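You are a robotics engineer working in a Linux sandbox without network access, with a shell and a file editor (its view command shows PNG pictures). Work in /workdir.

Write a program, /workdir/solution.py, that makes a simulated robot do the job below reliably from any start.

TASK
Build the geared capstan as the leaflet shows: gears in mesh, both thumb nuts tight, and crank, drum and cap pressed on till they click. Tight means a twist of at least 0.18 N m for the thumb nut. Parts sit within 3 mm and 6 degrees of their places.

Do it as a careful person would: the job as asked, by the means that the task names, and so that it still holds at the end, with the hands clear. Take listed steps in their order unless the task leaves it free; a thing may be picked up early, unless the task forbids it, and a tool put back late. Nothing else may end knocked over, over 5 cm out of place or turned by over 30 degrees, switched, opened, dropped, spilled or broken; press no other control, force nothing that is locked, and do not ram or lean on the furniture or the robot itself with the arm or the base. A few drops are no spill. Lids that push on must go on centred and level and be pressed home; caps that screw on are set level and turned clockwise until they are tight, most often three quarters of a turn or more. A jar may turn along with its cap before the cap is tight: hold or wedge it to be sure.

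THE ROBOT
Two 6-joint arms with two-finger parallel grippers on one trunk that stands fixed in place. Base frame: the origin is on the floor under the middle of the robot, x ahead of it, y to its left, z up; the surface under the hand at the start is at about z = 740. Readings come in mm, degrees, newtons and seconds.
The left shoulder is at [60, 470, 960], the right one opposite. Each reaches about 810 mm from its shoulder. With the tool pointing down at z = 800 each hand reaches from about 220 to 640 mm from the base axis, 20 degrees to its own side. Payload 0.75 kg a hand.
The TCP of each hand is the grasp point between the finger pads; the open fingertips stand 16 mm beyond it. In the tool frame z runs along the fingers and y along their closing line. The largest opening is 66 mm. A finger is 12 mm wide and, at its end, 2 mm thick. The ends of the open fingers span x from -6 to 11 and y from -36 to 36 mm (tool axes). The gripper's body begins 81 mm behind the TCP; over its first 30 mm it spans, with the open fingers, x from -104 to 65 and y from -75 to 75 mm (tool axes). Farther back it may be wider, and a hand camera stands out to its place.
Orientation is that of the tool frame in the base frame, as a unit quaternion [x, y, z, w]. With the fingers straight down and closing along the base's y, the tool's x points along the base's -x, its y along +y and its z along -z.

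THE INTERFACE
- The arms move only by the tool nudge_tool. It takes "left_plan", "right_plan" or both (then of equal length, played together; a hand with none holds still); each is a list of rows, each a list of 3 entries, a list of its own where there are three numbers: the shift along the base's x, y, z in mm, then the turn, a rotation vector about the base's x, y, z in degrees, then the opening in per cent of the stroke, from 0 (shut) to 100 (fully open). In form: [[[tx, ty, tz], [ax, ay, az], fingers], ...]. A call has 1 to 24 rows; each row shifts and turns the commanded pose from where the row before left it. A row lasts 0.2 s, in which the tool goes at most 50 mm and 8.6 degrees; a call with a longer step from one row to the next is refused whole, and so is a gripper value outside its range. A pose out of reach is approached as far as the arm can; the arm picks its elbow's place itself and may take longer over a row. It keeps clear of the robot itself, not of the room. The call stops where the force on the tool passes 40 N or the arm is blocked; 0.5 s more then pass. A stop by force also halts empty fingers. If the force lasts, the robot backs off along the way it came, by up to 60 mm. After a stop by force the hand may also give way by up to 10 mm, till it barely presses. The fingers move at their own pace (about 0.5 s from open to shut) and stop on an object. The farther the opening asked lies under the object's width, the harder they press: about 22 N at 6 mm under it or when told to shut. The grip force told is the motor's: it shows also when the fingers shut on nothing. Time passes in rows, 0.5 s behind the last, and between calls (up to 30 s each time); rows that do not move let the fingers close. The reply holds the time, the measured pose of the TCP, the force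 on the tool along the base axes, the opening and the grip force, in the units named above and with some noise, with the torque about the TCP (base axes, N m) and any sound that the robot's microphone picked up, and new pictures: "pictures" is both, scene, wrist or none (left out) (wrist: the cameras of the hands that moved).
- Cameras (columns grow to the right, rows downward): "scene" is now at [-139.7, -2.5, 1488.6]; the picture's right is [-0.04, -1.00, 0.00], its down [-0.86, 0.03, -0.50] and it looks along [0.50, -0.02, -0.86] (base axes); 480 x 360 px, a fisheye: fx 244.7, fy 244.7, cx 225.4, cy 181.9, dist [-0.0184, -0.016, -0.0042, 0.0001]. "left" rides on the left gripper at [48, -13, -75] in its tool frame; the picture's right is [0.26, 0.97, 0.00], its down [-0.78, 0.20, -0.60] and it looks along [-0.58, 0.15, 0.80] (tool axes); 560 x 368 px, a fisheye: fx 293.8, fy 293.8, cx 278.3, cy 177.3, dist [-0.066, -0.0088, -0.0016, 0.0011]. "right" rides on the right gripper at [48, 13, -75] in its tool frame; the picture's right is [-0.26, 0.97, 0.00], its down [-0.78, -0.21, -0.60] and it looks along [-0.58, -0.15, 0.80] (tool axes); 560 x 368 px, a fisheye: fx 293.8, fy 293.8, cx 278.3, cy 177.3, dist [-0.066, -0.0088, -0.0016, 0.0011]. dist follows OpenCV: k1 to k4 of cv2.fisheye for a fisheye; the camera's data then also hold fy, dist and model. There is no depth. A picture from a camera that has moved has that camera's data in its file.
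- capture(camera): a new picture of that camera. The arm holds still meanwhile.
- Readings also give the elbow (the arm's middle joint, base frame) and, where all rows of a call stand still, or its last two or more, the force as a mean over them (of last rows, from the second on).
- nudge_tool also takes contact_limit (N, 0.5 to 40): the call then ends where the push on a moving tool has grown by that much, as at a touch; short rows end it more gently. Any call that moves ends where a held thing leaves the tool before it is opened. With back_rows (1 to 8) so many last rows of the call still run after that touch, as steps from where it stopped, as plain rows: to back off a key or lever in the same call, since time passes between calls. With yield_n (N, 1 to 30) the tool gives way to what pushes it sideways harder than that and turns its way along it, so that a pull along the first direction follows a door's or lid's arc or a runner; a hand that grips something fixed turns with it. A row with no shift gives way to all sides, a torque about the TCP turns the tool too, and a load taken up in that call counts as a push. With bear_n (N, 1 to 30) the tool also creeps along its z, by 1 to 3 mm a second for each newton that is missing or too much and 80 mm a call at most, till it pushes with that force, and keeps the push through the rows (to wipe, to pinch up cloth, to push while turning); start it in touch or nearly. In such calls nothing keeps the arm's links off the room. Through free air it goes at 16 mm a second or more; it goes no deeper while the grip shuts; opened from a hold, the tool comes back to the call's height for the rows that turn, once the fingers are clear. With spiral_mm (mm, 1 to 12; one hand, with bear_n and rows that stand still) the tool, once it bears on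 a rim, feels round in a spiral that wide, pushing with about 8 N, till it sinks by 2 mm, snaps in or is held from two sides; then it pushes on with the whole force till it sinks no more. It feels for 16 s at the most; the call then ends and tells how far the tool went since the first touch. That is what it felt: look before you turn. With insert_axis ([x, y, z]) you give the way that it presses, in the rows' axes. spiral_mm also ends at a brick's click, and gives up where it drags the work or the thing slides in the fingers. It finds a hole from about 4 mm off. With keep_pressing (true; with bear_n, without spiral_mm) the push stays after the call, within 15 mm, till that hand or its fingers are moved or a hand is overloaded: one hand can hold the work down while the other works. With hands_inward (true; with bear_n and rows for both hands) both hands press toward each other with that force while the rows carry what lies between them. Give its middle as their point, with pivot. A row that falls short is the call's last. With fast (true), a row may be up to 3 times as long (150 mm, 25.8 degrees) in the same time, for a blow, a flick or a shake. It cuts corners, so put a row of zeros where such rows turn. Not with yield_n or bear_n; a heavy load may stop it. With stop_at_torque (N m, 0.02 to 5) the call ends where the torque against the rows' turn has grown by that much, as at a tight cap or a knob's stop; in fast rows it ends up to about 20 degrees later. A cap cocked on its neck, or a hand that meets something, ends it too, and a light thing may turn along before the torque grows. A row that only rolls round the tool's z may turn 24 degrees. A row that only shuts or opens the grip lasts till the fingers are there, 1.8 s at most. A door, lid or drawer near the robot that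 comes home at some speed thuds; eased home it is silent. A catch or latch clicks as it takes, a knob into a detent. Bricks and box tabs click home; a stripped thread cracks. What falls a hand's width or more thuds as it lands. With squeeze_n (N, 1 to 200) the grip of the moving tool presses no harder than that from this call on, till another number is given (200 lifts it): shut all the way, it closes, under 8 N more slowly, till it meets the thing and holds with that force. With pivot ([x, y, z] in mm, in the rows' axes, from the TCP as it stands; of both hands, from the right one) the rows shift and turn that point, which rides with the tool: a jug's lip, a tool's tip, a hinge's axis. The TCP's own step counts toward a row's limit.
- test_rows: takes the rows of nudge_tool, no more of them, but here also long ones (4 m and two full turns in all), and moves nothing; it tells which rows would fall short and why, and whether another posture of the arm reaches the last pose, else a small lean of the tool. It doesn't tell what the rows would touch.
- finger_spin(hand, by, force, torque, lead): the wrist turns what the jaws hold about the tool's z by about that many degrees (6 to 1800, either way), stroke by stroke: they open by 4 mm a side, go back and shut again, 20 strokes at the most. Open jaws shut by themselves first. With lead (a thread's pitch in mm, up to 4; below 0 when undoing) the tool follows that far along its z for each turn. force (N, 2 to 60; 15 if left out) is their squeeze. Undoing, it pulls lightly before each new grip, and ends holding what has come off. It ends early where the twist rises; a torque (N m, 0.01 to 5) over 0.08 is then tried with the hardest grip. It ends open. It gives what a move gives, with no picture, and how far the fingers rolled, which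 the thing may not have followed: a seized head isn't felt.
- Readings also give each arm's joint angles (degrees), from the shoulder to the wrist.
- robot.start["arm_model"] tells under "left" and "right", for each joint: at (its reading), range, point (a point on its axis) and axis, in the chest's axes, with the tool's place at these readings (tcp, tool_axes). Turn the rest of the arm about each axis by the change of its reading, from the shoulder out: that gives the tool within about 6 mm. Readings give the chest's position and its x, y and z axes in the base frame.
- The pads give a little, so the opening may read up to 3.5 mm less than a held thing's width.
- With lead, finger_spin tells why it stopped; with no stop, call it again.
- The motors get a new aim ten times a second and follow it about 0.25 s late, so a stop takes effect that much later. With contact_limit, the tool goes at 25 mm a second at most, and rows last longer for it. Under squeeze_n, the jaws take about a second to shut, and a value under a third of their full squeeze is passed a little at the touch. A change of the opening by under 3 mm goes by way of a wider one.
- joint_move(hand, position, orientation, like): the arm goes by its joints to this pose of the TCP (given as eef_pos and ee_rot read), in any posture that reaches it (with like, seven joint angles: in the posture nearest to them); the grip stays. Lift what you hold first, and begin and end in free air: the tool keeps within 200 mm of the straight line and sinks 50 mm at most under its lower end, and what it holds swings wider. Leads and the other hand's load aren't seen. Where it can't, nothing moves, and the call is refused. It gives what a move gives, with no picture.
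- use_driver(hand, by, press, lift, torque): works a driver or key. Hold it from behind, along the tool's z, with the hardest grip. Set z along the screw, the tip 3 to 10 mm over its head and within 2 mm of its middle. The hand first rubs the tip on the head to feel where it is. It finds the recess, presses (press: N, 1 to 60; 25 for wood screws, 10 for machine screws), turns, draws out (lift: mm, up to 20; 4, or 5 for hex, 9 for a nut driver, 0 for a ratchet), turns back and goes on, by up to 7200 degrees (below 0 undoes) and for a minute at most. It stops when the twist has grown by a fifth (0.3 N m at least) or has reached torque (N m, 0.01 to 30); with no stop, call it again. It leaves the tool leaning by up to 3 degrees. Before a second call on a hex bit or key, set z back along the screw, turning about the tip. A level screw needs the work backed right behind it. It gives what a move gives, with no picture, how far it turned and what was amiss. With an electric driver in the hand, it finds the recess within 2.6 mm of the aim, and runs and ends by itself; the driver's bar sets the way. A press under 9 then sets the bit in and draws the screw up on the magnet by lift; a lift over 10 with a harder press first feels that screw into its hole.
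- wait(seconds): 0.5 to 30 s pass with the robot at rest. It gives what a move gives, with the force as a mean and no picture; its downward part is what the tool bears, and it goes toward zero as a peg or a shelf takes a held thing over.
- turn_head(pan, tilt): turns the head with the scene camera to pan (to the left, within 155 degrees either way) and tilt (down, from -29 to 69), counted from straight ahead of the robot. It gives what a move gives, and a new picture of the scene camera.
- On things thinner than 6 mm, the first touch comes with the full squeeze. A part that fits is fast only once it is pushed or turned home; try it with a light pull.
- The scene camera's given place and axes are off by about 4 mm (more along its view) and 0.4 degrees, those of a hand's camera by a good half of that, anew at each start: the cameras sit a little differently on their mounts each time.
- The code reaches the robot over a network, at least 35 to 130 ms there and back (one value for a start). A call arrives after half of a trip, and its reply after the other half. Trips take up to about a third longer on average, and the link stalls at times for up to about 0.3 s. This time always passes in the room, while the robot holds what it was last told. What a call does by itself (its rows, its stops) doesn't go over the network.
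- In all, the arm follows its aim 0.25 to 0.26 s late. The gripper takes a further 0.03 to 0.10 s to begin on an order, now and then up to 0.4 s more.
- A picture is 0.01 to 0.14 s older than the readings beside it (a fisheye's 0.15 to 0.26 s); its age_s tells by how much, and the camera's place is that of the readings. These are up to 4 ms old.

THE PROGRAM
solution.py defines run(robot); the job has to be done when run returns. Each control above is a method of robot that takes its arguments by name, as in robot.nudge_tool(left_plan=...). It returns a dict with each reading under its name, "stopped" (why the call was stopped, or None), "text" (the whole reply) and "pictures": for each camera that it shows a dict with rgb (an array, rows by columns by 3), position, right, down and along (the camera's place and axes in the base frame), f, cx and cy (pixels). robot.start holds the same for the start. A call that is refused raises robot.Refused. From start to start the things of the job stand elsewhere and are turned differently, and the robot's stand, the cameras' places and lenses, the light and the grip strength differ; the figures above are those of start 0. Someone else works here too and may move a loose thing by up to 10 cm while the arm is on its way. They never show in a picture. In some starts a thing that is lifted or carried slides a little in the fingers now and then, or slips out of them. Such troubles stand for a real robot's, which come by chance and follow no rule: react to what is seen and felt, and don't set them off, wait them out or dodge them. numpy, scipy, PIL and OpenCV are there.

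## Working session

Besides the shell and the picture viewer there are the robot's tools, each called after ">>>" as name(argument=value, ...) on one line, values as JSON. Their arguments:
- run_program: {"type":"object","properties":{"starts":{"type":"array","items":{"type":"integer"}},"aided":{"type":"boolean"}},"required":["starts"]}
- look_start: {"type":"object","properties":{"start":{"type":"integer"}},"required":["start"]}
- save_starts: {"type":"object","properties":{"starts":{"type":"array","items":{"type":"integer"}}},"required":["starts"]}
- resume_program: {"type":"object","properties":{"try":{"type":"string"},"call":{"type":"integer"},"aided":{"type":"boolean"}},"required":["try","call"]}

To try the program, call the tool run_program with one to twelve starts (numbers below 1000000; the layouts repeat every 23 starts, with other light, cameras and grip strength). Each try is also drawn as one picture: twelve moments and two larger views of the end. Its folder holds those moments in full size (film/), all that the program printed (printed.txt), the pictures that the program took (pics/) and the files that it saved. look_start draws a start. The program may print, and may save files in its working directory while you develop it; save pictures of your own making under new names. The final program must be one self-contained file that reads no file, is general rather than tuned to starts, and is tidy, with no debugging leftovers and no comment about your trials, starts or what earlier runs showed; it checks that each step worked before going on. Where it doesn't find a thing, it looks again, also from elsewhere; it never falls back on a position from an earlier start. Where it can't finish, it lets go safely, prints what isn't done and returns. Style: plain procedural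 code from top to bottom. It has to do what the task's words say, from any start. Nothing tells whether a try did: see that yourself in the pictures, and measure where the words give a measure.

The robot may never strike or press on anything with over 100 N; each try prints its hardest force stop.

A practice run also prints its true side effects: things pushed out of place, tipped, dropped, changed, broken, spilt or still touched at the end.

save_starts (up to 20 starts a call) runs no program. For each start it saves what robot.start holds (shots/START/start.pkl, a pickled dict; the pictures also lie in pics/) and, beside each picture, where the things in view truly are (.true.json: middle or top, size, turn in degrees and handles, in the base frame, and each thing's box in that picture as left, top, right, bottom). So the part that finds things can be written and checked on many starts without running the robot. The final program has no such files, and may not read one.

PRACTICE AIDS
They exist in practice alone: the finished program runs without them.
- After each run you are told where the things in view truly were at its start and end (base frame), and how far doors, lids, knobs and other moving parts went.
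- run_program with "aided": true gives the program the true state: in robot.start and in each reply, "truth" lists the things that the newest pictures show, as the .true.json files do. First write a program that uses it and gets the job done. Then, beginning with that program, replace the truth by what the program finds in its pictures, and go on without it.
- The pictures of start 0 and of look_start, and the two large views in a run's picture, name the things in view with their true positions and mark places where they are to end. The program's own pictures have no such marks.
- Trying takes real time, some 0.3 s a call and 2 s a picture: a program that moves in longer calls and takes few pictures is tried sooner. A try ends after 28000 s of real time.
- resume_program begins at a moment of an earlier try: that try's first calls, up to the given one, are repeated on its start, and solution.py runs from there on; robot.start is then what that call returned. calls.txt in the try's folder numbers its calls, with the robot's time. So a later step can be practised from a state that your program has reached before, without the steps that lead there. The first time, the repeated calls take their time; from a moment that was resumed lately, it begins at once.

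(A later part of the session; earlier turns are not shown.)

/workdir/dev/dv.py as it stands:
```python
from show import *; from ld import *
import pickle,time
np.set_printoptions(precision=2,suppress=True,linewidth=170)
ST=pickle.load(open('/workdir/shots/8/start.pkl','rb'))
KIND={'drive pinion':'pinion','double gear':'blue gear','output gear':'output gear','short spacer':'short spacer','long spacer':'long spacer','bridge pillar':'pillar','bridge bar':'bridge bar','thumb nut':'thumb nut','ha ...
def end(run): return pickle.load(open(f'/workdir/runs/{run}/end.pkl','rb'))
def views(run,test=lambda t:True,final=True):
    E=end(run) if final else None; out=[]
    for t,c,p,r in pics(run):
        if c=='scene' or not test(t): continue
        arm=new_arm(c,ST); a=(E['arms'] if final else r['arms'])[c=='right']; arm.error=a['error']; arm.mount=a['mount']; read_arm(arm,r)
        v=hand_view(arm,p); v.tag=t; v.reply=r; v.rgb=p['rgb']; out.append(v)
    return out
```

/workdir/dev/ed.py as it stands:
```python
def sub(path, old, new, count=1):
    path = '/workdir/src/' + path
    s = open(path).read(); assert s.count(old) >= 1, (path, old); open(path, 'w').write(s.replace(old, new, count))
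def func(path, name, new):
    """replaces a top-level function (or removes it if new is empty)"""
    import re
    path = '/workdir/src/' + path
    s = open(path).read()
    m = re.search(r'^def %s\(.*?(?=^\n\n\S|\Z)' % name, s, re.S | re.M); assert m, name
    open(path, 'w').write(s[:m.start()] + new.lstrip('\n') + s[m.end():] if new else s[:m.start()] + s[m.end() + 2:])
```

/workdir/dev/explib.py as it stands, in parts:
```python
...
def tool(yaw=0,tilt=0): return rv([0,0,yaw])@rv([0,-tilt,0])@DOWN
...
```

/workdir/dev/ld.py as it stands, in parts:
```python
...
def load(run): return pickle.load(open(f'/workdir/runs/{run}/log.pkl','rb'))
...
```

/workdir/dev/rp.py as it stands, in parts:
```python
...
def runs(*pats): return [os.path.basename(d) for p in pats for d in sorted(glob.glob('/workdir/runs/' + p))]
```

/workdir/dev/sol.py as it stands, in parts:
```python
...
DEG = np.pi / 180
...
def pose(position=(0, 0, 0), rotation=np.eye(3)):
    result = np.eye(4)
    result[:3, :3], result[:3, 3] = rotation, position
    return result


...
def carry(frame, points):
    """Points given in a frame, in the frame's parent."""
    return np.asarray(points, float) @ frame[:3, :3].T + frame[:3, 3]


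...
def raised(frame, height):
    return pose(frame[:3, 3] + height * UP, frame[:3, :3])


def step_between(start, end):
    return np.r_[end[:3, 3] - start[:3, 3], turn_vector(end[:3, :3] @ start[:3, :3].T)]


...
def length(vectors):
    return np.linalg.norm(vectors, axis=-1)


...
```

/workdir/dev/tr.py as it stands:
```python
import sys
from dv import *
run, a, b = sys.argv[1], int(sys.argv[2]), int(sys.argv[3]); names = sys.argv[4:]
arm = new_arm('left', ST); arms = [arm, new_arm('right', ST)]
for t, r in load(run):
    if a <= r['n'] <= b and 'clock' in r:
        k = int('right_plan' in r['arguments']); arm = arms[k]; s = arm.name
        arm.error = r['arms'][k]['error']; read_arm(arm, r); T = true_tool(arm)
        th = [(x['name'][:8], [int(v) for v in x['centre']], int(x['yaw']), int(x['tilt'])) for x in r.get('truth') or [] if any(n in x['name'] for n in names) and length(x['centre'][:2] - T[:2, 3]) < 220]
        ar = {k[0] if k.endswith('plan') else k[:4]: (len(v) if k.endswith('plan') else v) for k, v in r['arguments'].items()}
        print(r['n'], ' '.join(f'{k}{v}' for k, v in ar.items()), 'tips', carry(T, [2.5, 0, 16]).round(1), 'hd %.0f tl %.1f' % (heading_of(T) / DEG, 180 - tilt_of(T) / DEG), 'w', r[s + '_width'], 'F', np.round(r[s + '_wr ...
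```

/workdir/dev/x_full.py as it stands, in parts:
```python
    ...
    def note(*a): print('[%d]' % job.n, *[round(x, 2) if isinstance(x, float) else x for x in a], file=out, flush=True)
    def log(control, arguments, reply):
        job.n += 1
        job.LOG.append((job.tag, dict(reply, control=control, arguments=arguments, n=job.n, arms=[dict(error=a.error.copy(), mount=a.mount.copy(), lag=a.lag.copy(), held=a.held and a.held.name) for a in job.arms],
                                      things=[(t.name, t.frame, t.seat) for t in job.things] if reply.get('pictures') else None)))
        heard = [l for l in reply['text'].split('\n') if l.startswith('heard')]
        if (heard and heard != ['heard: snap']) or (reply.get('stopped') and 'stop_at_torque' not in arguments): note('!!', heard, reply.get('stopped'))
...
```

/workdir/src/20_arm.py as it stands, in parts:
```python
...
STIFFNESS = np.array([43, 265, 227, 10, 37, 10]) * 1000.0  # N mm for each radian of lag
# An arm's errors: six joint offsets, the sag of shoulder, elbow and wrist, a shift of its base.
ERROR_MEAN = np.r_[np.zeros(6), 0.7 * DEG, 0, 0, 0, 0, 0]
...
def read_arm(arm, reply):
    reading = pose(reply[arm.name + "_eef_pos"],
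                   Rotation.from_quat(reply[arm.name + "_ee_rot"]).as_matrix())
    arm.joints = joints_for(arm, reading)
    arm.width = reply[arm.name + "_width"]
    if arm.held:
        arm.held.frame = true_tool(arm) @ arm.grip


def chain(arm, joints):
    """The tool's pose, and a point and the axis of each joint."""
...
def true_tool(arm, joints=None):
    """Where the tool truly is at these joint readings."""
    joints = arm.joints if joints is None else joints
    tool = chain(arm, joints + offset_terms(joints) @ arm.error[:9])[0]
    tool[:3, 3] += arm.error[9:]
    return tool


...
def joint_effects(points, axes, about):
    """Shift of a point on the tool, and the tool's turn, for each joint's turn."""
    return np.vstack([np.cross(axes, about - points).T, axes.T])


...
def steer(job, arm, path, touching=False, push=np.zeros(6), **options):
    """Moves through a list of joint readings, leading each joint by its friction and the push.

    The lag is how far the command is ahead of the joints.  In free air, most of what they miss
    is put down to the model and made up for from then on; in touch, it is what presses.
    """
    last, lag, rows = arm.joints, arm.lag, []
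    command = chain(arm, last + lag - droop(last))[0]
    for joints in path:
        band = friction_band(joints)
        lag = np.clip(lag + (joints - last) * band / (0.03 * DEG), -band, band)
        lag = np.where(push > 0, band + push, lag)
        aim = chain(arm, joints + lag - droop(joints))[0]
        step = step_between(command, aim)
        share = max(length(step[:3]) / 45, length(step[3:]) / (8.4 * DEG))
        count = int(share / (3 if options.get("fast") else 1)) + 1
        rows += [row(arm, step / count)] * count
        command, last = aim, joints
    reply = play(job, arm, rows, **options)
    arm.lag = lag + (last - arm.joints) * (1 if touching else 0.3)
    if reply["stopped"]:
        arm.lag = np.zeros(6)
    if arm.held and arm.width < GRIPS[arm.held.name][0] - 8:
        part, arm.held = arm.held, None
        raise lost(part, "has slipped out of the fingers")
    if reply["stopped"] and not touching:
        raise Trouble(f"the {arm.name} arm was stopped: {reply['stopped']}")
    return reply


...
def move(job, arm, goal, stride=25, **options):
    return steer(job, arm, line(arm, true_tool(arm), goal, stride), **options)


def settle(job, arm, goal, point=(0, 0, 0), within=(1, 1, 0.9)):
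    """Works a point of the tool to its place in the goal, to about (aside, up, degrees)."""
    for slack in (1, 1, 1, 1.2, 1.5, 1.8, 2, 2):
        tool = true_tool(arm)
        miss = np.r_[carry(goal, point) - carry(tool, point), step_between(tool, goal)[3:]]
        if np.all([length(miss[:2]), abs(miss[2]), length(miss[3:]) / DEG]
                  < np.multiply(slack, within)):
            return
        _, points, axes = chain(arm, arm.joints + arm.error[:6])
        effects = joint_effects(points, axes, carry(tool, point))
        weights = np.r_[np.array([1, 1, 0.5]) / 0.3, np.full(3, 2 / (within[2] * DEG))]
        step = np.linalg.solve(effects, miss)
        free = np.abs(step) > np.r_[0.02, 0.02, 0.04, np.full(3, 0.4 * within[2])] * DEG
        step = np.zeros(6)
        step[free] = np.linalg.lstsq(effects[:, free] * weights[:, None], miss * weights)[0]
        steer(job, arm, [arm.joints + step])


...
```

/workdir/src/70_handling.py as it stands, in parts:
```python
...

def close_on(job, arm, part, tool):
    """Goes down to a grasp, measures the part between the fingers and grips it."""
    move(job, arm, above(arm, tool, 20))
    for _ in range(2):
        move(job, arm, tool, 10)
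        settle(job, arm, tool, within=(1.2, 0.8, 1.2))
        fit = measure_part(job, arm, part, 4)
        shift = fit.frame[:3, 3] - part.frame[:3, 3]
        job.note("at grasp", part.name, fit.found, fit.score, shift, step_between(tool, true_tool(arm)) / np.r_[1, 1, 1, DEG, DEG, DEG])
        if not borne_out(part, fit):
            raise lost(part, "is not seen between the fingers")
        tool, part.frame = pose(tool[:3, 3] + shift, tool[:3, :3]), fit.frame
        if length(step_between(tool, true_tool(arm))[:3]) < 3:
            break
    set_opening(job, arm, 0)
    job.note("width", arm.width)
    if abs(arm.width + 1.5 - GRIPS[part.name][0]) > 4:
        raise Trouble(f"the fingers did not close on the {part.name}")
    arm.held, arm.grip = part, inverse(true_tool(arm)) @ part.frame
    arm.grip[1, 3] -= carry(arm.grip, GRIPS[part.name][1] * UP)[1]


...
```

```bash
cd /workdir/dev; cat rp.py | head -40; cat > stl.py <<'E'
from rp import *
import sys, collections
C = collections.Counter(); tot = 0
for run in runs(*sys.argv[1:]):
    if not os.path.exists(f'/workdir/runs/{run}/log.pkl'): continue
    hits = []
    for t, r in load(run):
        a = r['arguments']
        if r['control'] != 'nudge_tool' or len(a) != 1: continue
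        k, rows = next(iter(a.items())); s = k[:-5]
        if len(rows) != 1: continue
        tot += 1
        if r[s + '_wrist_force'][2] > 8: hits.append((r['n'], s[0], t[:6], round(r[s + '_wrist_force'][2])))
    if hits and '1386' not in run: print(run, hits[:14])
print(tot)
E
python3 stl.py '051*' '052*' '049*' '050*'
```

```text
from dv import *
import re, glob, os
def notes(run):
    N = {}
    for line in open(f'/workdir/runs/{run}/notes.txt'):
        m = re.match(r'\[(\d+)\] (.*)', line)
        if m: N.setdefault(int(m[1]), []).append(m[2])
    return N
class FakeRobot: start = ST
def jobs(run, test):
    """(job, view, notes, reply) as they stood when each hand picture came in"""
    N = notes(run); E = load(run)
    for t, r in E:
        for c, p in (r.get('pictures') or {}).items():
            if c == 'scene' or not test(t, ' ; '.join(N.get(r['n'], []))) or not r.get('things'): continue
            job = new_job(FakeRobot); job.note = lambda *a: None; job.table = np.ones(GRID.shape[:2], bool)
            for th, (name, frame, seat) in zip(job.things, r["things"]): th.name, th.frame, th.seat = name, frame, seat
            for arm, a in zip(job.arms, r['arms']):
                arm.error, arm.mount = a['error'], a['mount']; read_arm(arm, r)
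                if a['held']:
                    arm.held = min((th for th in job.parts if th.name == a['held'] and th.frame is not None), key=lambda th: length(th.frame[:3, 3] - true_tool(arm)[:3, 3]))
                    arm.grip = inverse(true_tool(arm)) @ arm.held.frame
            v = hand_view(job.arms[c == 'right'], p); v.n = r['n']; v.tag = t
            yield job, v, N.get(r['n'], []), r
def runs(*pats): return [os.path.basename(d) for p in pats for d in sorted(glob.glob('/workdir/runs/' + p))]
052_start1393 [(390, 'l', 'pillar', 10)]
052_start1397 [(308, 'l', 'pillar', 10)]
049_start926 [(760, 'r', 'cap', 9), (761, 'r', 'cap', 10), (765, 'r', 'cap', 14), (766, 'r', 'cap', 13)]
049_start936 [(243, 'l', 'output', 9)]
050_start1154 [(162, 'l', 'pinion', 8)]
050_start1156 [(711, 'r', 'cap', 8)]
7657
```

```bash
cd /workdir/dev; cp -r ../src src_052; cat ed.py; python3 - <<'E'
from ed import *
sub('20_arm.py', '''    arm.width = reply[arm.name + "_width"]
''', '''    arm.width = reply[arm.name + "_width"]
    arm.upward_force = reply[arm.name + "_wrist_force"][2]
''')
sub('20_arm.py', '''    """Works a point of the tool to its place in the goal, to about (aside, up, degrees)."""
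''', '''    """Works a point of the tool to its place in the goal, to about (aside, up, degrees).

    It ends early where the hand bears on something above the goal.
    """
''')
sub('20_arm.py', '''                  < np.multiply(slack, within)):
            return
''', '''                  < np.multiply(slack, within)) or miss[2] < 0 and arm.upward_force > 10.5:
            return
''')
sub('70_handling.py', '''def close_on(job, arm, part, tool):
''', '''def go_down(job, arm, tool):
    """Goes down to a grasp, or to just above what the fingertips touch before they get there."""
    within = 1.2, 0.8, 1.2
    move(job, arm, tool, 10)
    settle(job, arm, tool, within=within)
    excess = true_tool(arm)[2, 3] - tool[2, 3]
    if excess > 0.7 and arm.upward_force > 6.5:
        job.note("touch down", excess, arm.upward_force)
        settle(job, arm, raised(tool, excess + 10), within=(3, 3, 3))
        settle(job, arm, raised(tool, excess + 2), within=within)


def close_on(job, arm, part, tool):
''')
sub('70_handling.py', '''        move(job, arm, tool, 10)
        settle(job, arm, tool, within=(1.2, 0.8, 1.2))
        fit = measure_part''', '''        go_down(job, arm, tool)
        fit = measure_part''')
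E
cd ..; dev/build.sh dev/x_common.py dev/x_full.py; grep -n "upward_force" src/*
```

```text
def sub(path, old, new, count=1):
    path = '/workdir/src/' + path
    s = open(path).read(); assert s.count(old) >= 1, (path, old); open(path, 'w').write(s.replace(old, new, count))
def func(path, name, new):
    """replaces a top-level function (or removes it if new is empty)"""
    import re
    path = '/workdir/src/' + path
    s = open(path).read()
    m = re.search(r'^def %s\(.*?(?=^\n\n\S|\Z)' % name, s, re.S | re.M); assert m, name
    open(path, 'w').write(s[:m.start()] + new.lstrip('\n') + s[m.end():] if new else s[:m.start()] + s[m.end() + 2:])
src/20_arm.py:37:    arm.upward_force = reply[arm.name + "_wrist_force"][2]
src/20_arm.py:195:                  < np.multiply(slack, within)) or miss[2] < 0 and arm.upward_force > 10.5:
src/70_handling.py:95:    if excess > 0.7 and arm.upward_force > 6.5:
src/70_handling.py:96:        job.note("touch down", excess, arm.upward_force)
```

>>> run_program(starts=[1386,926,1616,1846], aided=true)

```text
start 1386: the program ran to its end; ended at 1509 s after 878 calls; force stops 0; side effects: none; picture: runs/053_start1386/film.png
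truly, at the start (base frame, mm): drive pinion middle [565.0, 445.0, 766.0], turned -111.0 degrees; double gear middle [387.0, 557.0, 750.0], turned 18.0 degrees; double gear middle [674.0, 244.0, 750.0], turned 24.0 degrees; output gear middle [586.0, -147.0, 755.0], turned 128.0 degrees; short spacer middle [594.0, 564.0, 745.0], turned 12.0 degrees; long spacer middle [614.0, 383.0, 751.0], turned -173.0 degrees; bridge pillar middle [473.0, 307.0, 757.0], turned -90.0 degrees; bridge pillar middle [710.0, 331.0, 757.0], turned -18.0 degrees; bridge bar middle [413.0, 228.0, 744.0], turned 92.0 degrees; thumb nut middle [425.0, -202.0, 747.0], turned -110.0 degrees; thumb nut middle [589.0, -30.0, 747.0], turned 77.0 degrees; hand crank middle [647.0, 51.0, 754.0], turned 4.0 degrees; capstan drum middle [453.0, -29.0, 763.0], turned 129.0 degrees; drum cap middle [654.0, -54.0, 748.0], turned -131.0 degrees; capstan bedplate middle [545.0, 200.0, 775.0], turned -90.0 degrees; launch motor middle [370.0, -261.0, 750.0], turned -96.0 degrees
truly, at the end (base frame, mm): double gear middle [520.0, 233.0, 762.0], turned -140.0 degrees; double gear middle [511.0, 198.0, 773.0], turned -73.0 degrees; output gear middle [503.0, 163.0, 789.0], turned 77.0 degrees; long spacer middle [503.0, 163.0, 763.0], turned 53.0 degrees; bridge pillar middle [492.0, 119.0, 769.0], turned -67.0 degrees; bridge bar middle [515.0, 216.0, 790.0], turned -104.0 degrees; thumb nut middle [492.0, 118.0, 802.0], turned 63.0 degrees; thumb nut middle [540.0, 312.0, 802.0], turned -58.0 degrees; hand crank middle [529.0, 268.0, 812.0], turned -40.0 degrees; capstan drum middle [503.0, 163.0, 820.0], turned 31.0 degrees; drum cap middle [503.0, 163.0, 844.0], turned -160.0 degrees; steering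 servo middle [365.0, -350.0, 753.0], turned -82.0 degrees; main deck middle [395.0, -535.0, 758.0], turned -88.0 degrees; trim weight middle [445.0, -365.0, 748.0], turned -95.0 degrees; launch motor middle [370.0, -261.0, 750.0], turned -96.0 degrees; launch battery middle [445.0, -270.0, 750.0], turned -86.0 degrees
Setback: the output gear is not seen between the fingers.
Setback: the output gear is not seen between the fingers.
built

start 926: the program ran to its end; ended at 1339 s after 788 calls; force stops 0; side effects: none; picture: runs/053_start926/film.png
truly, at the start (base frame, mm): drive pinion middle [565.0, 445.0, 766.0], turned -111.0 degrees; double gear middle [387.0, 557.0, 750.0], turned 18.0 degrees; double gear middle [674.0, 244.0, 750.0], turned 24.0 degrees; output gear middle [586.0, -147.0, 755.0], turned 128.0 degrees; long spacer middle [614.0, 383.0, 751.0], turned -173.0 degrees; bridge pillar middle [473.0, 307.0, 757.0], turned -90.0 degrees; bridge pillar middle [710.0, 331.0, 757.0], turned -18.0 degrees; bridge bar middle [413.0, 228.0, 744.0], turned 92.0 degrees; thumb nut middle [425.0, -202.0, 747.0], turned -110.0 degrees; thumb nut middle [589.0, -30.0, 747.0], turned 77.0 degrees; hand crank middle [647.0, 51.0, 754.0], turned 4.0 degrees; capstan drum middle [453.0, -29.0, 763.0], turned 129.0 degrees; drum cap middle [654.0, -54.0, 748.0], turned -131.0 degrees; capstan bedplate middle [545.0, 200.0, 775.0], turned -90.0 degrees; launch motor middle [370.0, -261.0, 750.0], turned -96.0 degrees; launch battery middle [445.0, -270.0, 750.0], turned -86.0 degrees
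truly, at the end (base frame, mm): double gear middle [525.0, 226.0, 762.0], turned -142.0 degrees; double gear middle [518.0, 190.0, 773.0], turned -98.0 degrees; output gear middle [512.0, 155.0, 789.0], turned 34.0 degrees; long spacer middle [512.0, 155.0, 763.0], turned 54.0 degrees; bridge pillar middle [503.0, 110.0, 769.0], turned -169.0 degrees; bridge bar middle [521.0, 209.0, 790.0], turned -101.0 degrees; thumb nut middle [503.0, 110.0, 802.0], turned 66.0 degrees; thumb nut middle [540.0, 306.0, 802.0], turned -55.0 degrees; hand crank middle [532.0, 261.0, 812.0], turned -7.0 degrees; capstan drum middle [512.0, 155.0, 820.0], turned 77.0 degrees; drum cap middle [512.0, 155.0, 844.0], turned -148.0 degrees; steering servo middle [365.0, -350.0, 753.0], turned -82.0 degrees; main deck middle [395.0, -535.0, 758.0], turned -88.0 degrees; trim weight middle [445.0, -365.0, 748.0], turned -95.0 degrees; launch motor middle [370.0, -261.0, 750.0], turned -96.0 degrees; launch battery middle [445.0, -270.0, 750.0], turned -86.0 degrees
Setback: the thumb nut is not where it was.
built

start 1616: the program ran to its end; ended at 1295 s after 738 calls; force stops 0; side effects: none; picture: runs/053_start1616/film.png
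truly, at the start (base frame, mm): drive pinion middle [565.0, 445.0, 766.0], turned -111.0 degrees; double gear middle [387.0, 557.0, 750.0], turned 18.0 degrees; double gear middle [674.0, 244.0, 750.0], turned 24.0 degrees; output gear middle [586.0, -147.0, 755.0], turned 128.0 degrees; long spacer middle [614.0, 383.0, 751.0], turned -173.0 degrees; bridge pillar middle [473.0, 307.0, 757.0], turned -90.0 degrees; bridge pillar middle [710.0, 331.0, 757.0], turned -18.0 degrees; bridge bar middle [413.0, 228.0, 744.0], turned 92.0 degrees; thumb nut middle [425.0, -202.0, 747.0], turned -110.0 degrees; thumb nut middle [589.0, -30.0, 747.0], turned 77.0 degrees; hand crank middle [647.0, 51.0, 754.0], turned 4.0 degrees; capstan drum middle [453.0, -29.0, 763.0], turned 129.0 degrees; drum cap middle [654.0, -54.0, 748.0], turned -131.0 degrees; capstan bedplate middle [545.0, 200.0, 775.0], turned -90.0 degrees; launch motor middle [370.0, -261.0, 750.0], turned -96.0 degrees; launch battery middle [445.0, -270.0, 750.0], turned -86.0 degrees
truly, at the end (base frame, mm): double gear middle [528.0, 225.0, 762.0], turned -134.0 degrees; double gear middle [521.0, 189.0, 773.0], turned -85.0 degrees; output gear middle [516.0, 154.0, 789.0], turned 46.0 degrees; long spacer middle [516.0, 154.0, 763.0], turned 57.0 degrees; bridge pillar middle [508.0, 108.0, 769.0], turned -167.0 degrees; bridge bar middle [524.0, 208.0, 790.0], turned -99.0 degrees; thumb nut middle [509.0, 108.0, 802.0], turned -144.0 degrees; thumb nut middle [540.0, 306.0, 802.0], turned -52.0 degrees; hand crank middle [533.0, 260.0, 812.0], turned -5.0 degrees; capstan drum middle [516.0, 154.0, 820.0], turned 78.0 degrees; drum cap middle [516.0, 154.0, 844.0], turned -146.0 degrees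; steering servo middle [365.0, -350.0, 753.0], turned -82.0 degrees; main deck middle [395.0, -535.0, 758.0], turned -88.0 degrees; trim weight middle [445.0, -365.0, 748.0], turned -95.0 degrees; launch motor middle [370.0, -261.0, 750.0], turned -96.0 degrees; launch battery middle [445.0, -270.0, 750.0], turned -86.0 degrees
Setback: the thumb nut is not where it was.
built

start 1846: the program ran to its end; ended at 1391 s after 802 calls; force stops 0; side effects: none; picture: runs/053_start1846/film.png
truly, at the start (base frame, mm): double gear middle [387.0, 557.0, 750.0], turned 18.0 degrees; double gear middle [674.0, 244.0, 750.0], turned 24.0 degrees; output gear middle [586.0, -147.0, 755.0], turned 128.0 degrees; long spacer middle [614.0, 383.0, 751.0], turned -173.0 degrees; bridge pillar middle [473.0, 307.0, 757.0], turned -90.0 degrees; bridge pillar middle [710.0, 331.0, 757.0], turned -18.0 degrees; bridge bar middle [413.0, 228.0, 744.0], turned 92.0 degrees; thumb nut middle [425.0, -202.0, 747.0], turned -110.0 degrees; thumb nut middle [589.0, -30.0, 747.0], turned 77.0 degrees; hand crank middle [647.0, 51.0, 754.0], turned 4.0 degrees; capstan drum middle [453.0, -29.0, 763.0], turned 129.0 degrees; drum cap middle [654.0, -54.0, 748.0], turned -131.0 degrees; launch motor middle [370.0, -261.0, 750.0], turned -96.0 degrees; capstan bedplate middle [545.0, 200.0, 775.0], turned -90.0 degrees; launch battery middle [445.0, -270.0, 750.0], turned -86.0 degrees; steering servo middle [365.0, -350.0, 753.0], turned -82.0 degrees
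truly, at the end (base frame, mm): double gear middle [525.0, 225.0, 762.0], turned -142.0 degrees; double gear middle [520.0, 189.0, 773.0], turned -91.0 degrees; output gear middle [514.0, 153.0, 789.0], turned 60.0 degrees; long spacer middle [514.0, 153.0, 763.0], turned 55.0 degrees; bridge pillar middle [507.0, 108.0, 769.0], turned -175.0 degrees; bridge bar middle [522.0, 208.0, 790.0], turned -99.0 degrees; thumb nut middle [507.0, 108.0, 802.0], turned -141.0 degrees; thumb nut middle [538.0, 306.0, 802.0], turned -30.0 degrees; hand crank middle [531.0, 260.0, 812.0], turned -5.0 degrees; capstan drum middle [514.0, 153.0, 820.0], turned 42.0 degrees; drum cap middle [514.0, 153.0, 844.0], turned -128.0 degrees; steering servo middle [365.0, -350.0, 753.0], turned -82.0 degrees; main deck middle [395.0, -535.0, 758.0], turned -88.0 degrees; trim weight middle [445.0, -365.0, 748.0], turned -95.0 degrees; launch motor middle [370.0, -261.0, 750.0], turned -96.0 degrees; launch battery middle [445.0, -270.0, 750.0], turned -86.0 degrees
built
```

```bash
cd /workdir; grep -n "touch down\|SETBACK\|!!" runs/053_*/notes.txt; grep -n -B8 -A3 "SETBACK" runs/053_start1386/notes.txt; cd dev; python3 tr.py 053_start1386 214 300 output | cut -c1-150
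```

```text
runs/053_start1386/notes.txt:122:[221] touch down 2.95 13.1
runs/053_start1386/notes.txt:124:[233] touch down 2.88 11.5
runs/053_start1386/notes.txt:126:[239] SETBACK the output gear is not seen between the fingers
runs/053_start1386/notes.txt:133:[267] touch down 2.79 10.8
runs/053_start1386/notes.txt:135:[274] SETBACK the output gear is not seen between the fingers
runs/053_start1386/notes.txt:144:[300] touch down 2.46 11.1
runs/053_start1386/notes.txt:146:[309] touch down 3.41 11.8
runs/053_start1386/notes.txt:221:[436] touch down 3.42 11.0
runs/053_start1386/notes.txt:223:[442] touch down 3.11 11.3
runs/053_start1386/notes.txt:281:[589] touch down 2.1 14.6
runs/053_start1386/notes.txt:284:[597] touch down 3.44 13.7
runs/053_start1386/notes.txt:380:[827] touch down 5.0 11.3
runs/053_start1386/notes.txt:382:[838] touch down 4.97 10.8
runs/053_start1616/notes.txt:253:[479] SETBACK the thumb nut is not where it was
runs/053_start1616/notes.txt:343:[702] touch down 1.15 6.6
runs/053_start1846/notes.txt:357:[759] touch down 1.94 8.3
runs/053_start926/notes.txt:200:[388] SETBACK the thumb nut is not where it was
runs/053_start926/notes.txt:347:[755] touch down 0.94 8.8
118-[210] on pin yellow gear 0.63 719.06 [-0.08  0.26  0.57]
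119-[210] ===== output gear 398.4
120-[210] checkpoint
121-[213] hover output gear 0.86 0.84 [ 1.03 -2.47  0.58]
122-[221] touch down 2.95 13.1
123-[226] at grasp output gear 0.76 0.67 [-4.6  -5.07  0.44] [ 0.88  0.66  4.6  -0.36 -0.56  0.47]
124-[233] touch down 2.88 11.5
125-[239] at grasp output gear 0.09 0.01 [2.76 1.67 0.01] [ 0.54 -0.76  4.37 -0.32  0.05  0.24]
126:[239] SETBACK the output gear is not seen between the fingers
127-[243] plate 0.97 0.92 731.95 [-0.16  0.13  0.43  0.15  0.1   0.16]
128-[243] views 200 [('left', array([426., -28., 937.])), ('left', array([472.,  29., 931.])), ('left', array([495., -42., 946.])), ('right', array([ 451., -262.,  924.])), ('right', array([ 540., -296.,  924.]))]
129-[255] is cap 0.73 [654.  -46.5]
130-[255] is thumb nut 0.6 [589.28 -22.65]
131-[255] is output gear 0.58 [ 570.87 -153.99]
132-[258] hover output gear 0.77 0.68 [ 1.43 -4.73 -0.13]
133-[267] touch down 2.79 10.8
134-[274] at grasp output gear 0.15 0.01 [-3.92  1.41 -0.35] [-0.72 -0.77  5.54 -0.1   0.42 -0.54]
135:[274] SETBACK the output gear is not seen between the fingers
136-[278] plate 0.96 0.9 727.21 [-0.27  0.18 -0.14  0.21  0.24 -0.03]
137-[278] views 200 [('left', array([414., -57., 943.])), ('left', array([440.,  -6., 923.])), ('right', array([ 451., -262.,  924.])), ('left', array([495., -42., 946.])), ('right', array([ 429., -130.,  924.]))]
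138-[290] is cap 0.76 [654.37 -47.02]
214 r2 tips [ 589.1 -139.   775.1] hd 70 tl 26.3 w 36.0 F [2 1 4] ('output g', [586, -147, 755], 128, 0) 
215 r3 tips [ 590.  -138.2  757.1] hd 70 tl 26.4 w 36.0 F [-13  -6   6] ('output g', [587, -146, 755], 128, 0) 
216 r1 tips [ 591.3 -138.2  756.9] hd 70 tl 26.9 w 36.0 F [11  7  5] ('output g', [588, -146, 755], 127, 0) 
217 r1 tips [ 591.3 -138.4  756.8] hd 70 tl 26.7 w 36.0 F [11  4  7] ('output g', [588, -146, 755], 127, 0) 
218 r1 tips [ 589.  -139.7  756.6] hd 70 tl 26.2 w 36.0 F [1 2 9] ('output g', [586, -147, 755], 128, 0) 
219 r1 tips [ 588.9 -139.8  756.6] hd 70 tl 26.2 w 36.0 F [7 6 9] ('output g', [586, -147, 755], 128, 0) 
220 r1 tips [ 588.9 -139.8  756.7] hd 70 tl 26.2 w 36.0 F [-1  0 10] ('output g', [585, -148, 755], 128, 0) 
221 r1 tips [ 589.  -139.9  756.5] hd 70 tl 26.2 w 36.4 F [-11  -5  13] ('output g', [585, -148, 755], 128, 0) 
222 r1 tips [ 584.7 -144.   757.2] hd 70 tl 25.3 w 36.0 F [14  7 -4] ('output g', [582, -152, 755], 128, 0) 
223 r1 tips [ 584.3 -143.2  758.9] hd 71 tl 25.1 w 36.0 F [ 0 -1 -5] ('output g', [581, -152, 755], 128, 0) 
224 r1 tips [ 587.5 -141.1  763.6] hd 71 tl 25.7 w 36.0 F [ 1  0 -4] ('output g', [581, -152, 755], 128, 0) 
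225 r1 tips [ 589.5 -140.1  758.3] hd 70 tl 25.9 w 36.0 F [-14  -8   3] ('output g', [581, -152, 755], 128, 0) 
226 r1 pictwrist tips [ 589.5 -139.7  758.1] hd 70 tl 25.9 w 36.0 F [-14  -7   4] ('output g', [581, -152, 755], 128, 0) 
227 r1 tips [ 585.6 -143.2  757.6] hd 69 tl 26.4 w 36.0 F [15  8 -4] ('output g', [578, -154, 756], 127, 0) 
228 r1 tips [ 585.6 -143.6  757. ] hd 70 tl 26.8 w 36.0 F [8 4 8] ('output g', [577, -154, 755], 127, 0) 
229 r1 tips [ 585.5 -143.3  757.1] hd 70 tl 26.4 w 36.0 F [9 4 9] ('output g', [577, -154, 755], 127, 0) 
230 r1 tips [ 585.  -143.7  757.1] hd 71 tl 26.1 w 36.0 F [-9 -3  8] ('output g', [577, -155, 755], 128, 0) 
231 r1 tips [ 585.  -143.9  756.9] hd 71 tl 26.1 w 35.6 F [11  7  9] ('output g', [577, -155, 755], 128, 0) 
232 r1 tips [ 584.8 -144.2  756.9] hd 70 tl 26.2 w 35.6 F [12  7 10] ('output g', [577, -155, 755], 127, 0) 
233 r1 tips [ 584.6 -144.2  756.8] hd 71 tl 25.9 w 36.0 F [-8 -4 12] ('output g', [576, -155, 755], 128, 0) 
234 r1 tips [ 578.5 -149.4  757. ] hd 71 tl 25.0 w 36.0 F [13  8 -1] ('output g', [571, -160, 755], 128, 0) 
235 r1 tips [ 579.4 -149.8  758.7] hd 70 tl 25.2 w 36.0 F [-3 -2 -5] ('output g', [570, -161, 755], 128, 0) 
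236 r1 tips [ 580.9 -148.4  761.6] hd 69 tl 25.5 w 36.0 F [ 3  0 -5] ('output g', [570, -161, 755], 128, 0) 
237 r1 tips [ 585.5 -146.1  767.8] hd 70 tl 26.1 w 36.0 F [-2 -2 -4] ('output g', [570, -161, 755], 128, 0) 
238 r1 tips [ 584.4 -146.4  758.3] hd 70 tl 25.8 w 36.0 F [-13  -6   4] ('output g', [570, -161, 755], 128, 0) 
239 r1 pictwrist tips [ 584.4 -146.2  758.3] hd 70 tl 25.7 w 36.0 F [-8 -5  4] ('output g', [570, -161, 755], 128, 0) 
240 r8 tips [ 582.7 -146.1  815.6] hd 70 tl 25.4 w 36.0 F [ 0 -1 -6] ('output g', [570, -161, 755], 128, 0) 
241 r21 tips [ 267.9 -439.7 1012.2] hd 0 tl 0.3 w 36.0 F [6 2 2] 
242 l18 tips [493.5 208.1 873. ] hd 1 tl 0.5 w 65.6 F [-12   8   0] 
243 l1 pictwrist tips [493.6 207.9 873.1] hd 1 tl 0.7 w 65.6 F [-11   8   0] 
244 l18 tips [ 268.1  439.7 1016.1] hd 0 tl 0.1 w 65.6 F [ 7 -3  3] 
245 r16 tips [ 451.  -265.3  908.9] hd 92 tl 0.4 w 66.0 F [-9 -4  0] ('output g', [570, -161, 755], 128, 0) 
246 r1 pictwrist tips [ 451.2 -265.2  908.9] hd 92 tl 0.4 w 66.0 F [-7 -6  0] ('output g', [570, -161, 755], 128, 0) 
247 r16 tips [ 538.6 -299.5  909.2] hd 35 tl 0.1 w 66.0 F [1 0 3] ('output g', [570, -161, 755], 128, 0) 
248 r1 pictwrist tips [ 538.4 -299.6  908.7] hd 35 tl 0.1 w 66.0 F [1 0 4] ('output g', [570, -161, 755], 128, 0) 
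249 r18 tips [ 268.4 -438.3 1014.1] hd 0 tl 0.1 w 66.0 F [6 3 3] 
250 l19 tips [476.   22.8 917. ] hd -109 tl 24.3 w 65.6 F [-11  10   0] ('output g', [570, -161, 755], 128, 0) 
251 l1 pictwrist tips [476.1  22.7 917.1] hd -109 tl 24.3 w 65.6 F [-10  10  -1] ('output g', [570, -161, 755], 128, 0) 
252 l9 tips [432.2 -30.6 921. ] hd -68 tl 23.7 w 65.6 F [-10  15  -3] ('output g', [570, -161, 755], 128, 0) 
253 l1 pictwrist tips [432.3 -30.7 921.2] hd -68 tl 23.6 w 65.6 F [-10  15  -3] ('output g', [570, -161, 755], 128, 0) 
254 l10 tips [500.4 -49.7 933.3] hd -20 tl 36.4 w 65.6 F [-14  16  -2] ('output g', [570, -161, 755], 128, 0) 
255 l1 pictwrist tips [500.6 -49.8 933.4] hd -20 tl 36.4 w 65.6 F [-12  16  -1] ('output g', [570, -161, 755], 128, 0) 
256 l21 tips [ 265.4  440.8 1011.7] hd 0 tl 0.2 w 65.6 F [ 6 -3  4] 
257 r23 tips [ 574.7 -152.8  794.7] hd 50 tl 14.3 w 36.0 F [3 2 4] ('output g', [570, -161, 755], 128, 0) 
258 r1 pictwrist tips [ 574.7 -152.6  794.5] hd 50 tl 14.3 w 36.0 F [2 1 3] ('output g', [570, -161, 755], 128, 0) 
259 r1 tips [ 573.6 -155.8  770.7] hd 50 tl 14.1 w 36.0 F [2 1 4] ('output g', [570, -161, 755], 128, 0) 
260 r2 tips [ 573.9 -158.7  755.4] hd 50 tl 14.1 w 36.0 F [1 1 6] ('output g', [571, -161, 755], 127, 0) 
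261 r1 tips [ 574.3 -158.8  755.2] hd 49 tl 14.1 w 36.0 F [1 0 6] ('output g', [571, -161, 755], 127, 0) 
262 r1 tips [ 574.5 -158.1  755.4] hd 50 tl 14.1 w 36.0 F [-13  -9   5] ('output g', [572, -161, 755], 127, 0) 
263 r1 tips [ 575.2 -157.1  755.3] hd 49 tl 14.2 w 36.0 F [0 0 6] ('output g', [572, -160, 755], 127, 0) 
264 r1 tips [ 575.4 -156.9  755.1] hd 50 tl 14.3 w 36.0 F [8 4 8] ('output g', [572, -160, 755], 127, 0) 
265 r1 tips [ 575.3 -156.8  755.1] hd 50 tl 14.3 w 36.0 F [ 3 -1 10] ('output g', [572, -160, 755], 127, 0) 
266 r1 tips [ 575.3 -156.8  755.1] hd 50 tl 14.3 w 35.6 F [12  6 10] ('output g', [572, -160, 755], 127, 0) 
267 r1 tips [ 575.  -156.9  755.2] hd 50 tl 14.7 w 35.6 F [ 6  2 11] ('output g', [572, -160, 756], 127, 0) 
268 r1 tips [ 563.9 -160.1  755.4] hd 51 tl 11.8 w 36.0 F [-2 -2 -3] ('output g', [563, -162, 755], 125, 0) 
269 r1 tips [ 569.5 -156.6  760.2] hd 51 tl 13.4 w 36.0 F [ 6  5 -4] ('output g', [562, -162, 755], 124, 0) 
270 r1 tips [ 573.7 -156.3  765.4] hd 50 tl 14.5 w 36.0 F [10  6 -5] ('output g', [562, -162, 755], 124, 0) 
271 r1 tips [ 571.4 -158.7  756.4] hd 51 tl 13.6 w 36.0 F [-8 -5  3] ('output g', [562, -162, 755], 124, 0) 
272 r1 tips [ 572.4 -158.1  755.8] hd 50 tl 13.8 w 36.0 F [2 2 2] ('output g', [562, -162, 755], 124, 0) 
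273 r1 tips [ 572.1 -158.6  757.4] hd 49 tl 13.6 w 36.0 F [-2 -1 -4] ('output g', [562, -162, 755], 124, 0) 
274 r1 pictwrist tips [ 572.3 -158.6  757.9] hd 49 tl 13.6 w 36.0 F [-2  0 -5] ('output g', [562, -162, 755], 124, 0) 
275 r8 tips [ 570.7 -161.3  814.5] hd 49 tl 12.9 w 36.0 F [ 1  0 -5] ('output g', [562, -162, 755], 124, 0) 
276 r21 tips [ 265.9 -440.7 1010.6] hd -0 tl 0.3 w 36.0 F [5 2 2] 
277 l18 tips [493.5 210.1 876.9] hd 1 tl 0.5 w 65.6 F [-12   7   0] 
278 l1 pictwrist tips [493.7 209.9 877. ] hd 1 tl 0.4 w 65.6 F [-11   7  -1] 
279 l18 tips [ 268.5  440.6 1014. ] hd 0 tl 0.1 w 65.6 F [ 7 -3  2] 
280 r16 tips [ 451.9 -264.7  909.5] hd 92 tl 0.1 w 66.0 F [-10  -5   0] ('output g', [562, -162, 755], 124, 0) 
281 r1 pictwrist tips [ 452.  -264.6  909.5] hd 92 tl 0.1 w 66.0 F [-8 -4  0] ('output g', [562, -162, 755], 124, 0) 
282 r9 tips [ 427.  -132.1  911.2] hd 58 tl 0.4 w 66.0 F [-10 -10  -2] ('output g', [562, -162, 755], 124, 0) 
283 r1 pictwrist tips [ 427.1 -131.9  911.2] hd 58 tl 0.3 w 66.0 F [-10  -9  -2] ('output g', [562, -162, 755], 124, 0) 
284 r17 tips [ 270.  -440.9 1011.7] hd -0 tl 0.4 w 66.0 F [7 2 2] 
285 l21 tips [439.9 -12.4 907.5] hd -114 tl 16.5 w 65.6 F [-13  15  -3] ('output g', [562, -162, 755], 124, 0) 
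286 l1 pictwrist tips [440.  -12.5 907.6] hd -114 tl 16.5 w 65.6 F [-13  15  -1] ('output g', [562, -162, 755], 124, 0) 
287 l9 tips [421.3 -59.2 927. ] hd -70 tl 27.9 w 65.6 F [ 12 -18   0] ('output g', [562, -162, 755], 124, 0) 
288 l1 pictwrist tips [421.2 -59.2 927.1] hd -70 tl 27.9 w 65.6 F [ 12 -17   1] ('output g', [562, -162, 755], 124, 0) 
289 l10 tips [504.2 -46.  934.5] hd -19 tl 36.4 w 65.6 F [-12  14  -2] ('output g', [562, -162, 755], 124, 0) 
290 l1 pictwrist tips [504.2 -46.  934.6] hd -19 tl 36.4 w 65.6 F [-11  14  -3] ('output g', [562, -162, 755], 124, 0) 
291 l21 tips [ 266.4  440.2 1011.1] hd -0 tl 0.3 w 65.6 F [ 6 -3  2] 
292 r22 tips [ 566.5 -156.3  795.6] hd 20 tl 12.7 w 36.0 F [3 0 4] ('output g', [562, -162, 755], 124, 0) 
293 r1 pictwrist tips [ 566.5 -156.1  795.4] hd 20 tl 12.6 w 36.0 F [1 0 3] ('output g', [562, -162, 755], 124, 0) 
294 r5 tips [ 563.  -161.1  798.4] hd 20 tl 12.1 w 36.0 F [0 2 3] ('output g', [562, -162, 755], 124, 0) 
295 r1 pictwrist tips [ 562.9 -161.3  796.6] hd 20 tl 12.0 w 36.0 F [2 2 3] ('output g', [562, -162, 755], 124, 0) 
296 r1 tips [ 564.  -161.3  774.4] hd 20 tl 12.0 w 36.0 F [0 1 4] ('output g', [562, -162, 755], 124, 0) 
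297 r3 tips [ 565.9 -161.2  755.2] hd 21 tl 12.4 w 36.0 F [-10  -6   9] ('output g', [564, -162, 755], 125, 0) 
298 r1 tips [ 566.7 -160.9  755. ] hd 20 tl 12.4 w 36.0 F [-6 -3  9] ('output g', [564, -161, 755], 124, 0) 
299 r1 tips [ 566.9 -160.8  754.9] hd 20 tl 12.4 w 36.0 F [-8 -5 10] ('output g', [565, -161, 755], 124, 0) 
300 r1 tips [ 567.2 -160.6  754.7] hd 20 tl 12.5 w 36.0 F [ 4  2 11] ('output g', [565, -161, 755], 124, 0) 
```

```bash
cd /workdir/dev; python3 - <<'E'
from ed import *
func('20_arm.py', 'settle', '''
def settle(job, arm, goal, point=(0, 0, 0), within=(1, 1, 0.9), touch=np.inf):
    """Works a point of the tool to its place in the goal, to about (aside, up, degrees).

    Tells whether it has ended above the goal instead, at a touch of this force from below.
    """
    missed = np.zeros(6)
    for slack in (1, 1, 1, 1.2, 1.5, 1.8, 2, 2):
        tool = true_tool(arm)
        miss = np.r_[carry(goal, point) - carry(tool, point), step_between(tool, goal)[3:]]
        if miss[2] < 0 and arm.upward_force > touch:
            arm.lag += MODEL_SHARE * missed
            return True
        if np.all([length(miss[:2]), abs(miss[2]), length(miss[3:]) / DEG]
                  < np.multiply(slack, within)):
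            break
        _, points, axes = chain(arm, arm.joints + arm.error[:6])
        effects = joint_effects(points, axes, carry(tool, point))
        weights = np.r_[np.array([1, 1, 0.5]) / 0.3, np.full(3, 2 / (within[2] * DEG))]
        step = np.linalg.solve(effects, miss)
        free = np.abs(step) > np.r_[0.02, 0.02, 0.04, np.full(3, 0.4 * within[2])] * DEG
        aim = arm.joints.copy()
        aim[free] += np.linalg.lstsq(effects[:, free] * weights[:, None], miss * weights)[0]
        steer(job, arm, [aim])
        missed += aim - arm.joints
    return False
''')
sub('20_arm.py', "(1 if touching else 0.3)", "(1 if touching else 1 - MODEL_SHARE)")
sub('20_arm.py', '''# An arm's errors:''', '''MODEL_SHARE = 0.7  # of what a move in free air misses, the share that is put down to the model
# An arm's errors:''')
func('70_handling.py', 'go_down', '''
def go_down(job, arm, tool):
    """Goes down to a grasp, or to just above what the fingertips touch first; returns the pose."""
    within = 1.2, 0.8, 1.2
    move(job, arm, tool, 10)
    if settle(job, arm, tool, within=within, touch=6.5):
        job.note("touch down", true_tool(arm)[2, 3] - tool[2, 3], arm.upward_force)
        tool = raised(tool, true_tool(arm)[2, 3] - tool[2, 3] + 2)
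        settle(job, arm, tool, within=within)
    return tool
''')
sub('70_handling.py', '''        go_down(job, arm, tool)
''', '''        reached = go_down(job, arm, tool)
''')
sub('70_handling.py', '''        if length(step_between(tool, true_tool(arm))[:3]) < 3:
''', '''        if length(step_between(reached, true_tool(arm))[:3] - shift) < 3:
''')
E
cd ..; sed -n 86,122p src/70_handling.py; dev/res.sh 053_start1386 210; ls runs/053_start1386/
```

```text
    return tool


def go_down(job, arm, tool):
    """Goes down to a grasp, or to just above what the fingertips touch first; returns the pose."""
    within = 1.2, 0.8, 1.2
    move(job, arm, tool, 10)
    if settle(job, arm, tool, within=within, touch=6.5):
        job.note("touch down", true_tool(arm)[2, 3] - tool[2, 3], arm.upward_force)
        tool = raised(tool, true_tool(arm)[2, 3] - tool[2, 3] + 2)
        settle(job, arm, tool, within=within)
    return tool


def close_on(job, arm, part, tool):
    """Goes down to a grasp, measures the part between the fingers and grips it."""
    move(job, arm, above(arm, tool, 20))
    for _ in range(2):
        reached = go_down(job, arm, tool)
        fit = measure_part(job, arm, part, 4)
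        shift = fit.frame[:3, 3] - part.frame[:3, 3]
        job.note("at grasp", part.name, fit.found, fit.score, shift, step_between(tool, true_tool(arm)) / np.r_[1, 1, 1, DEG, DEG, DEG])
        if not borne_out(part, fit):
            raise lost(part, "is not seen between the fingers")
        tool, part.frame = pose(tool[:3, 3] + shift, tool[:3, :3]), fit.frame
        if length(step_between(reached, true_tool(arm))[:3] - shift) < 3:
            break
    set_opening(job, arm, 0)
    job.note("width", arm.width)
    if abs(arm.width + 1.5 - GRIPS[part.name][0]) > 4:
        raise Trouble(f"the fingers did not close on the {part.name}")
    arm.held, arm.grip = part, inverse(true_tool(arm)) @ part.frame
    arm.grip[1, 3] -= carry(arm.grip, GRIPS[part.name][1] * UP)[1]


def pick_up(job, arm, part, most_lean=0.0):
    """Measures the part from above, grips it and lifts it."""
calls.txt
end.pkl
film
film.png
log.pkl
notes.txt
pics
printed.txt
solution.py
state_105.pkl
state_128.pkl
state_149.pkl
state_171.pkl
state_210.pkl
state_343.pkl
state_363.pkl
state_401.pkl
state_427.pkl
state_583.pkl
state_66.pkl
state_748.pkl
state_783.pkl
state_819.pkl
state_82.pkl
```

>>> resume_program(try="053_start1386", call=210, aided=true)

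```text
start 1386: the program ran to its end; ended at 1398 s after 611 calls; force stops 0; side effects: none; picture: runs/054_start1386/film.png
truly, at the start (base frame, mm): drive pinion middle [565.0, 445.0, 766.0], turned -111.0 degrees; double gear middle [387.0, 557.0, 750.0], turned 18.0 degrees; double gear middle [674.0, 244.0, 750.0], turned 24.0 degrees; output gear middle [586.0, -147.0, 755.0], turned 128.0 degrees; short spacer middle [594.0, 564.0, 745.0], turned 12.0 degrees; long spacer middle [614.0, 383.0, 751.0], turned -173.0 degrees; bridge pillar middle [473.0, 307.0, 757.0], turned -90.0 degrees; bridge pillar middle [710.0, 331.0, 757.0], turned -18.0 degrees; bridge bar middle [413.0, 228.0, 744.0], turned 92.0 degrees; thumb nut middle [425.0, -202.0, 747.0], turned -110.0 degrees; thumb nut middle [589.0, -30.0, 747.0], turned 77.0 degrees; hand crank middle [647.0, 51.0, 754.0], turned 4.0 degrees; capstan drum middle [453.0, -29.0, 763.0], turned 129.0 degrees; drum cap middle [654.0, -54.0, 748.0], turned -131.0 degrees; capstan bedplate middle [545.0, 200.0, 775.0], turned -90.0 degrees; launch motor middle [370.0, -261.0, 750.0], turned -96.0 degrees
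truly, at the end (base frame, mm): double gear middle [524.0, 232.0, 762.0], turned -138.0 degrees; double gear middle [516.0, 197.0, 773.0], turned -72.0 degrees; output gear middle [508.0, 162.0, 789.0], turned 19.0 degrees; long spacer middle [508.0, 162.0, 763.0], turned 54.0 degrees; bridge pillar middle [498.0, 117.0, 769.0], turned -126.0 degrees; bridge bar middle [520.0, 215.0, 790.0], turned -103.0 degrees; thumb nut middle [498.0, 117.0, 802.0], turned 160.0 degrees; thumb nut middle [542.0, 312.0, 802.0], turned 45.0 degrees; hand crank middle [532.0, 267.0, 812.0], turned -39.0 degrees; capstan drum middle [508.0, 162.0, 820.0], turned 30.0 degrees; drum cap middle [508.0, 162.0, 844.0], turned -147.0 degrees; steering servo middle [365.0, -350.0, 753.0], turned -82.0 degrees; main deck middle [395.0, -535.0, 758.0], turned -88.0 degrees; trim weight middle [445.0, -365.0, 748.0], turned -95.0 degrees; launch motor middle [370.0, -261.0, 750.0], turned -96.0 degrees; launch battery middle [445.0, -270.0, 750.0], turned -86.0 degrees
Setback: the output gear has slipped out of the fingers.
Setback: the thumb nut has slipped out of the fingers.
built
```

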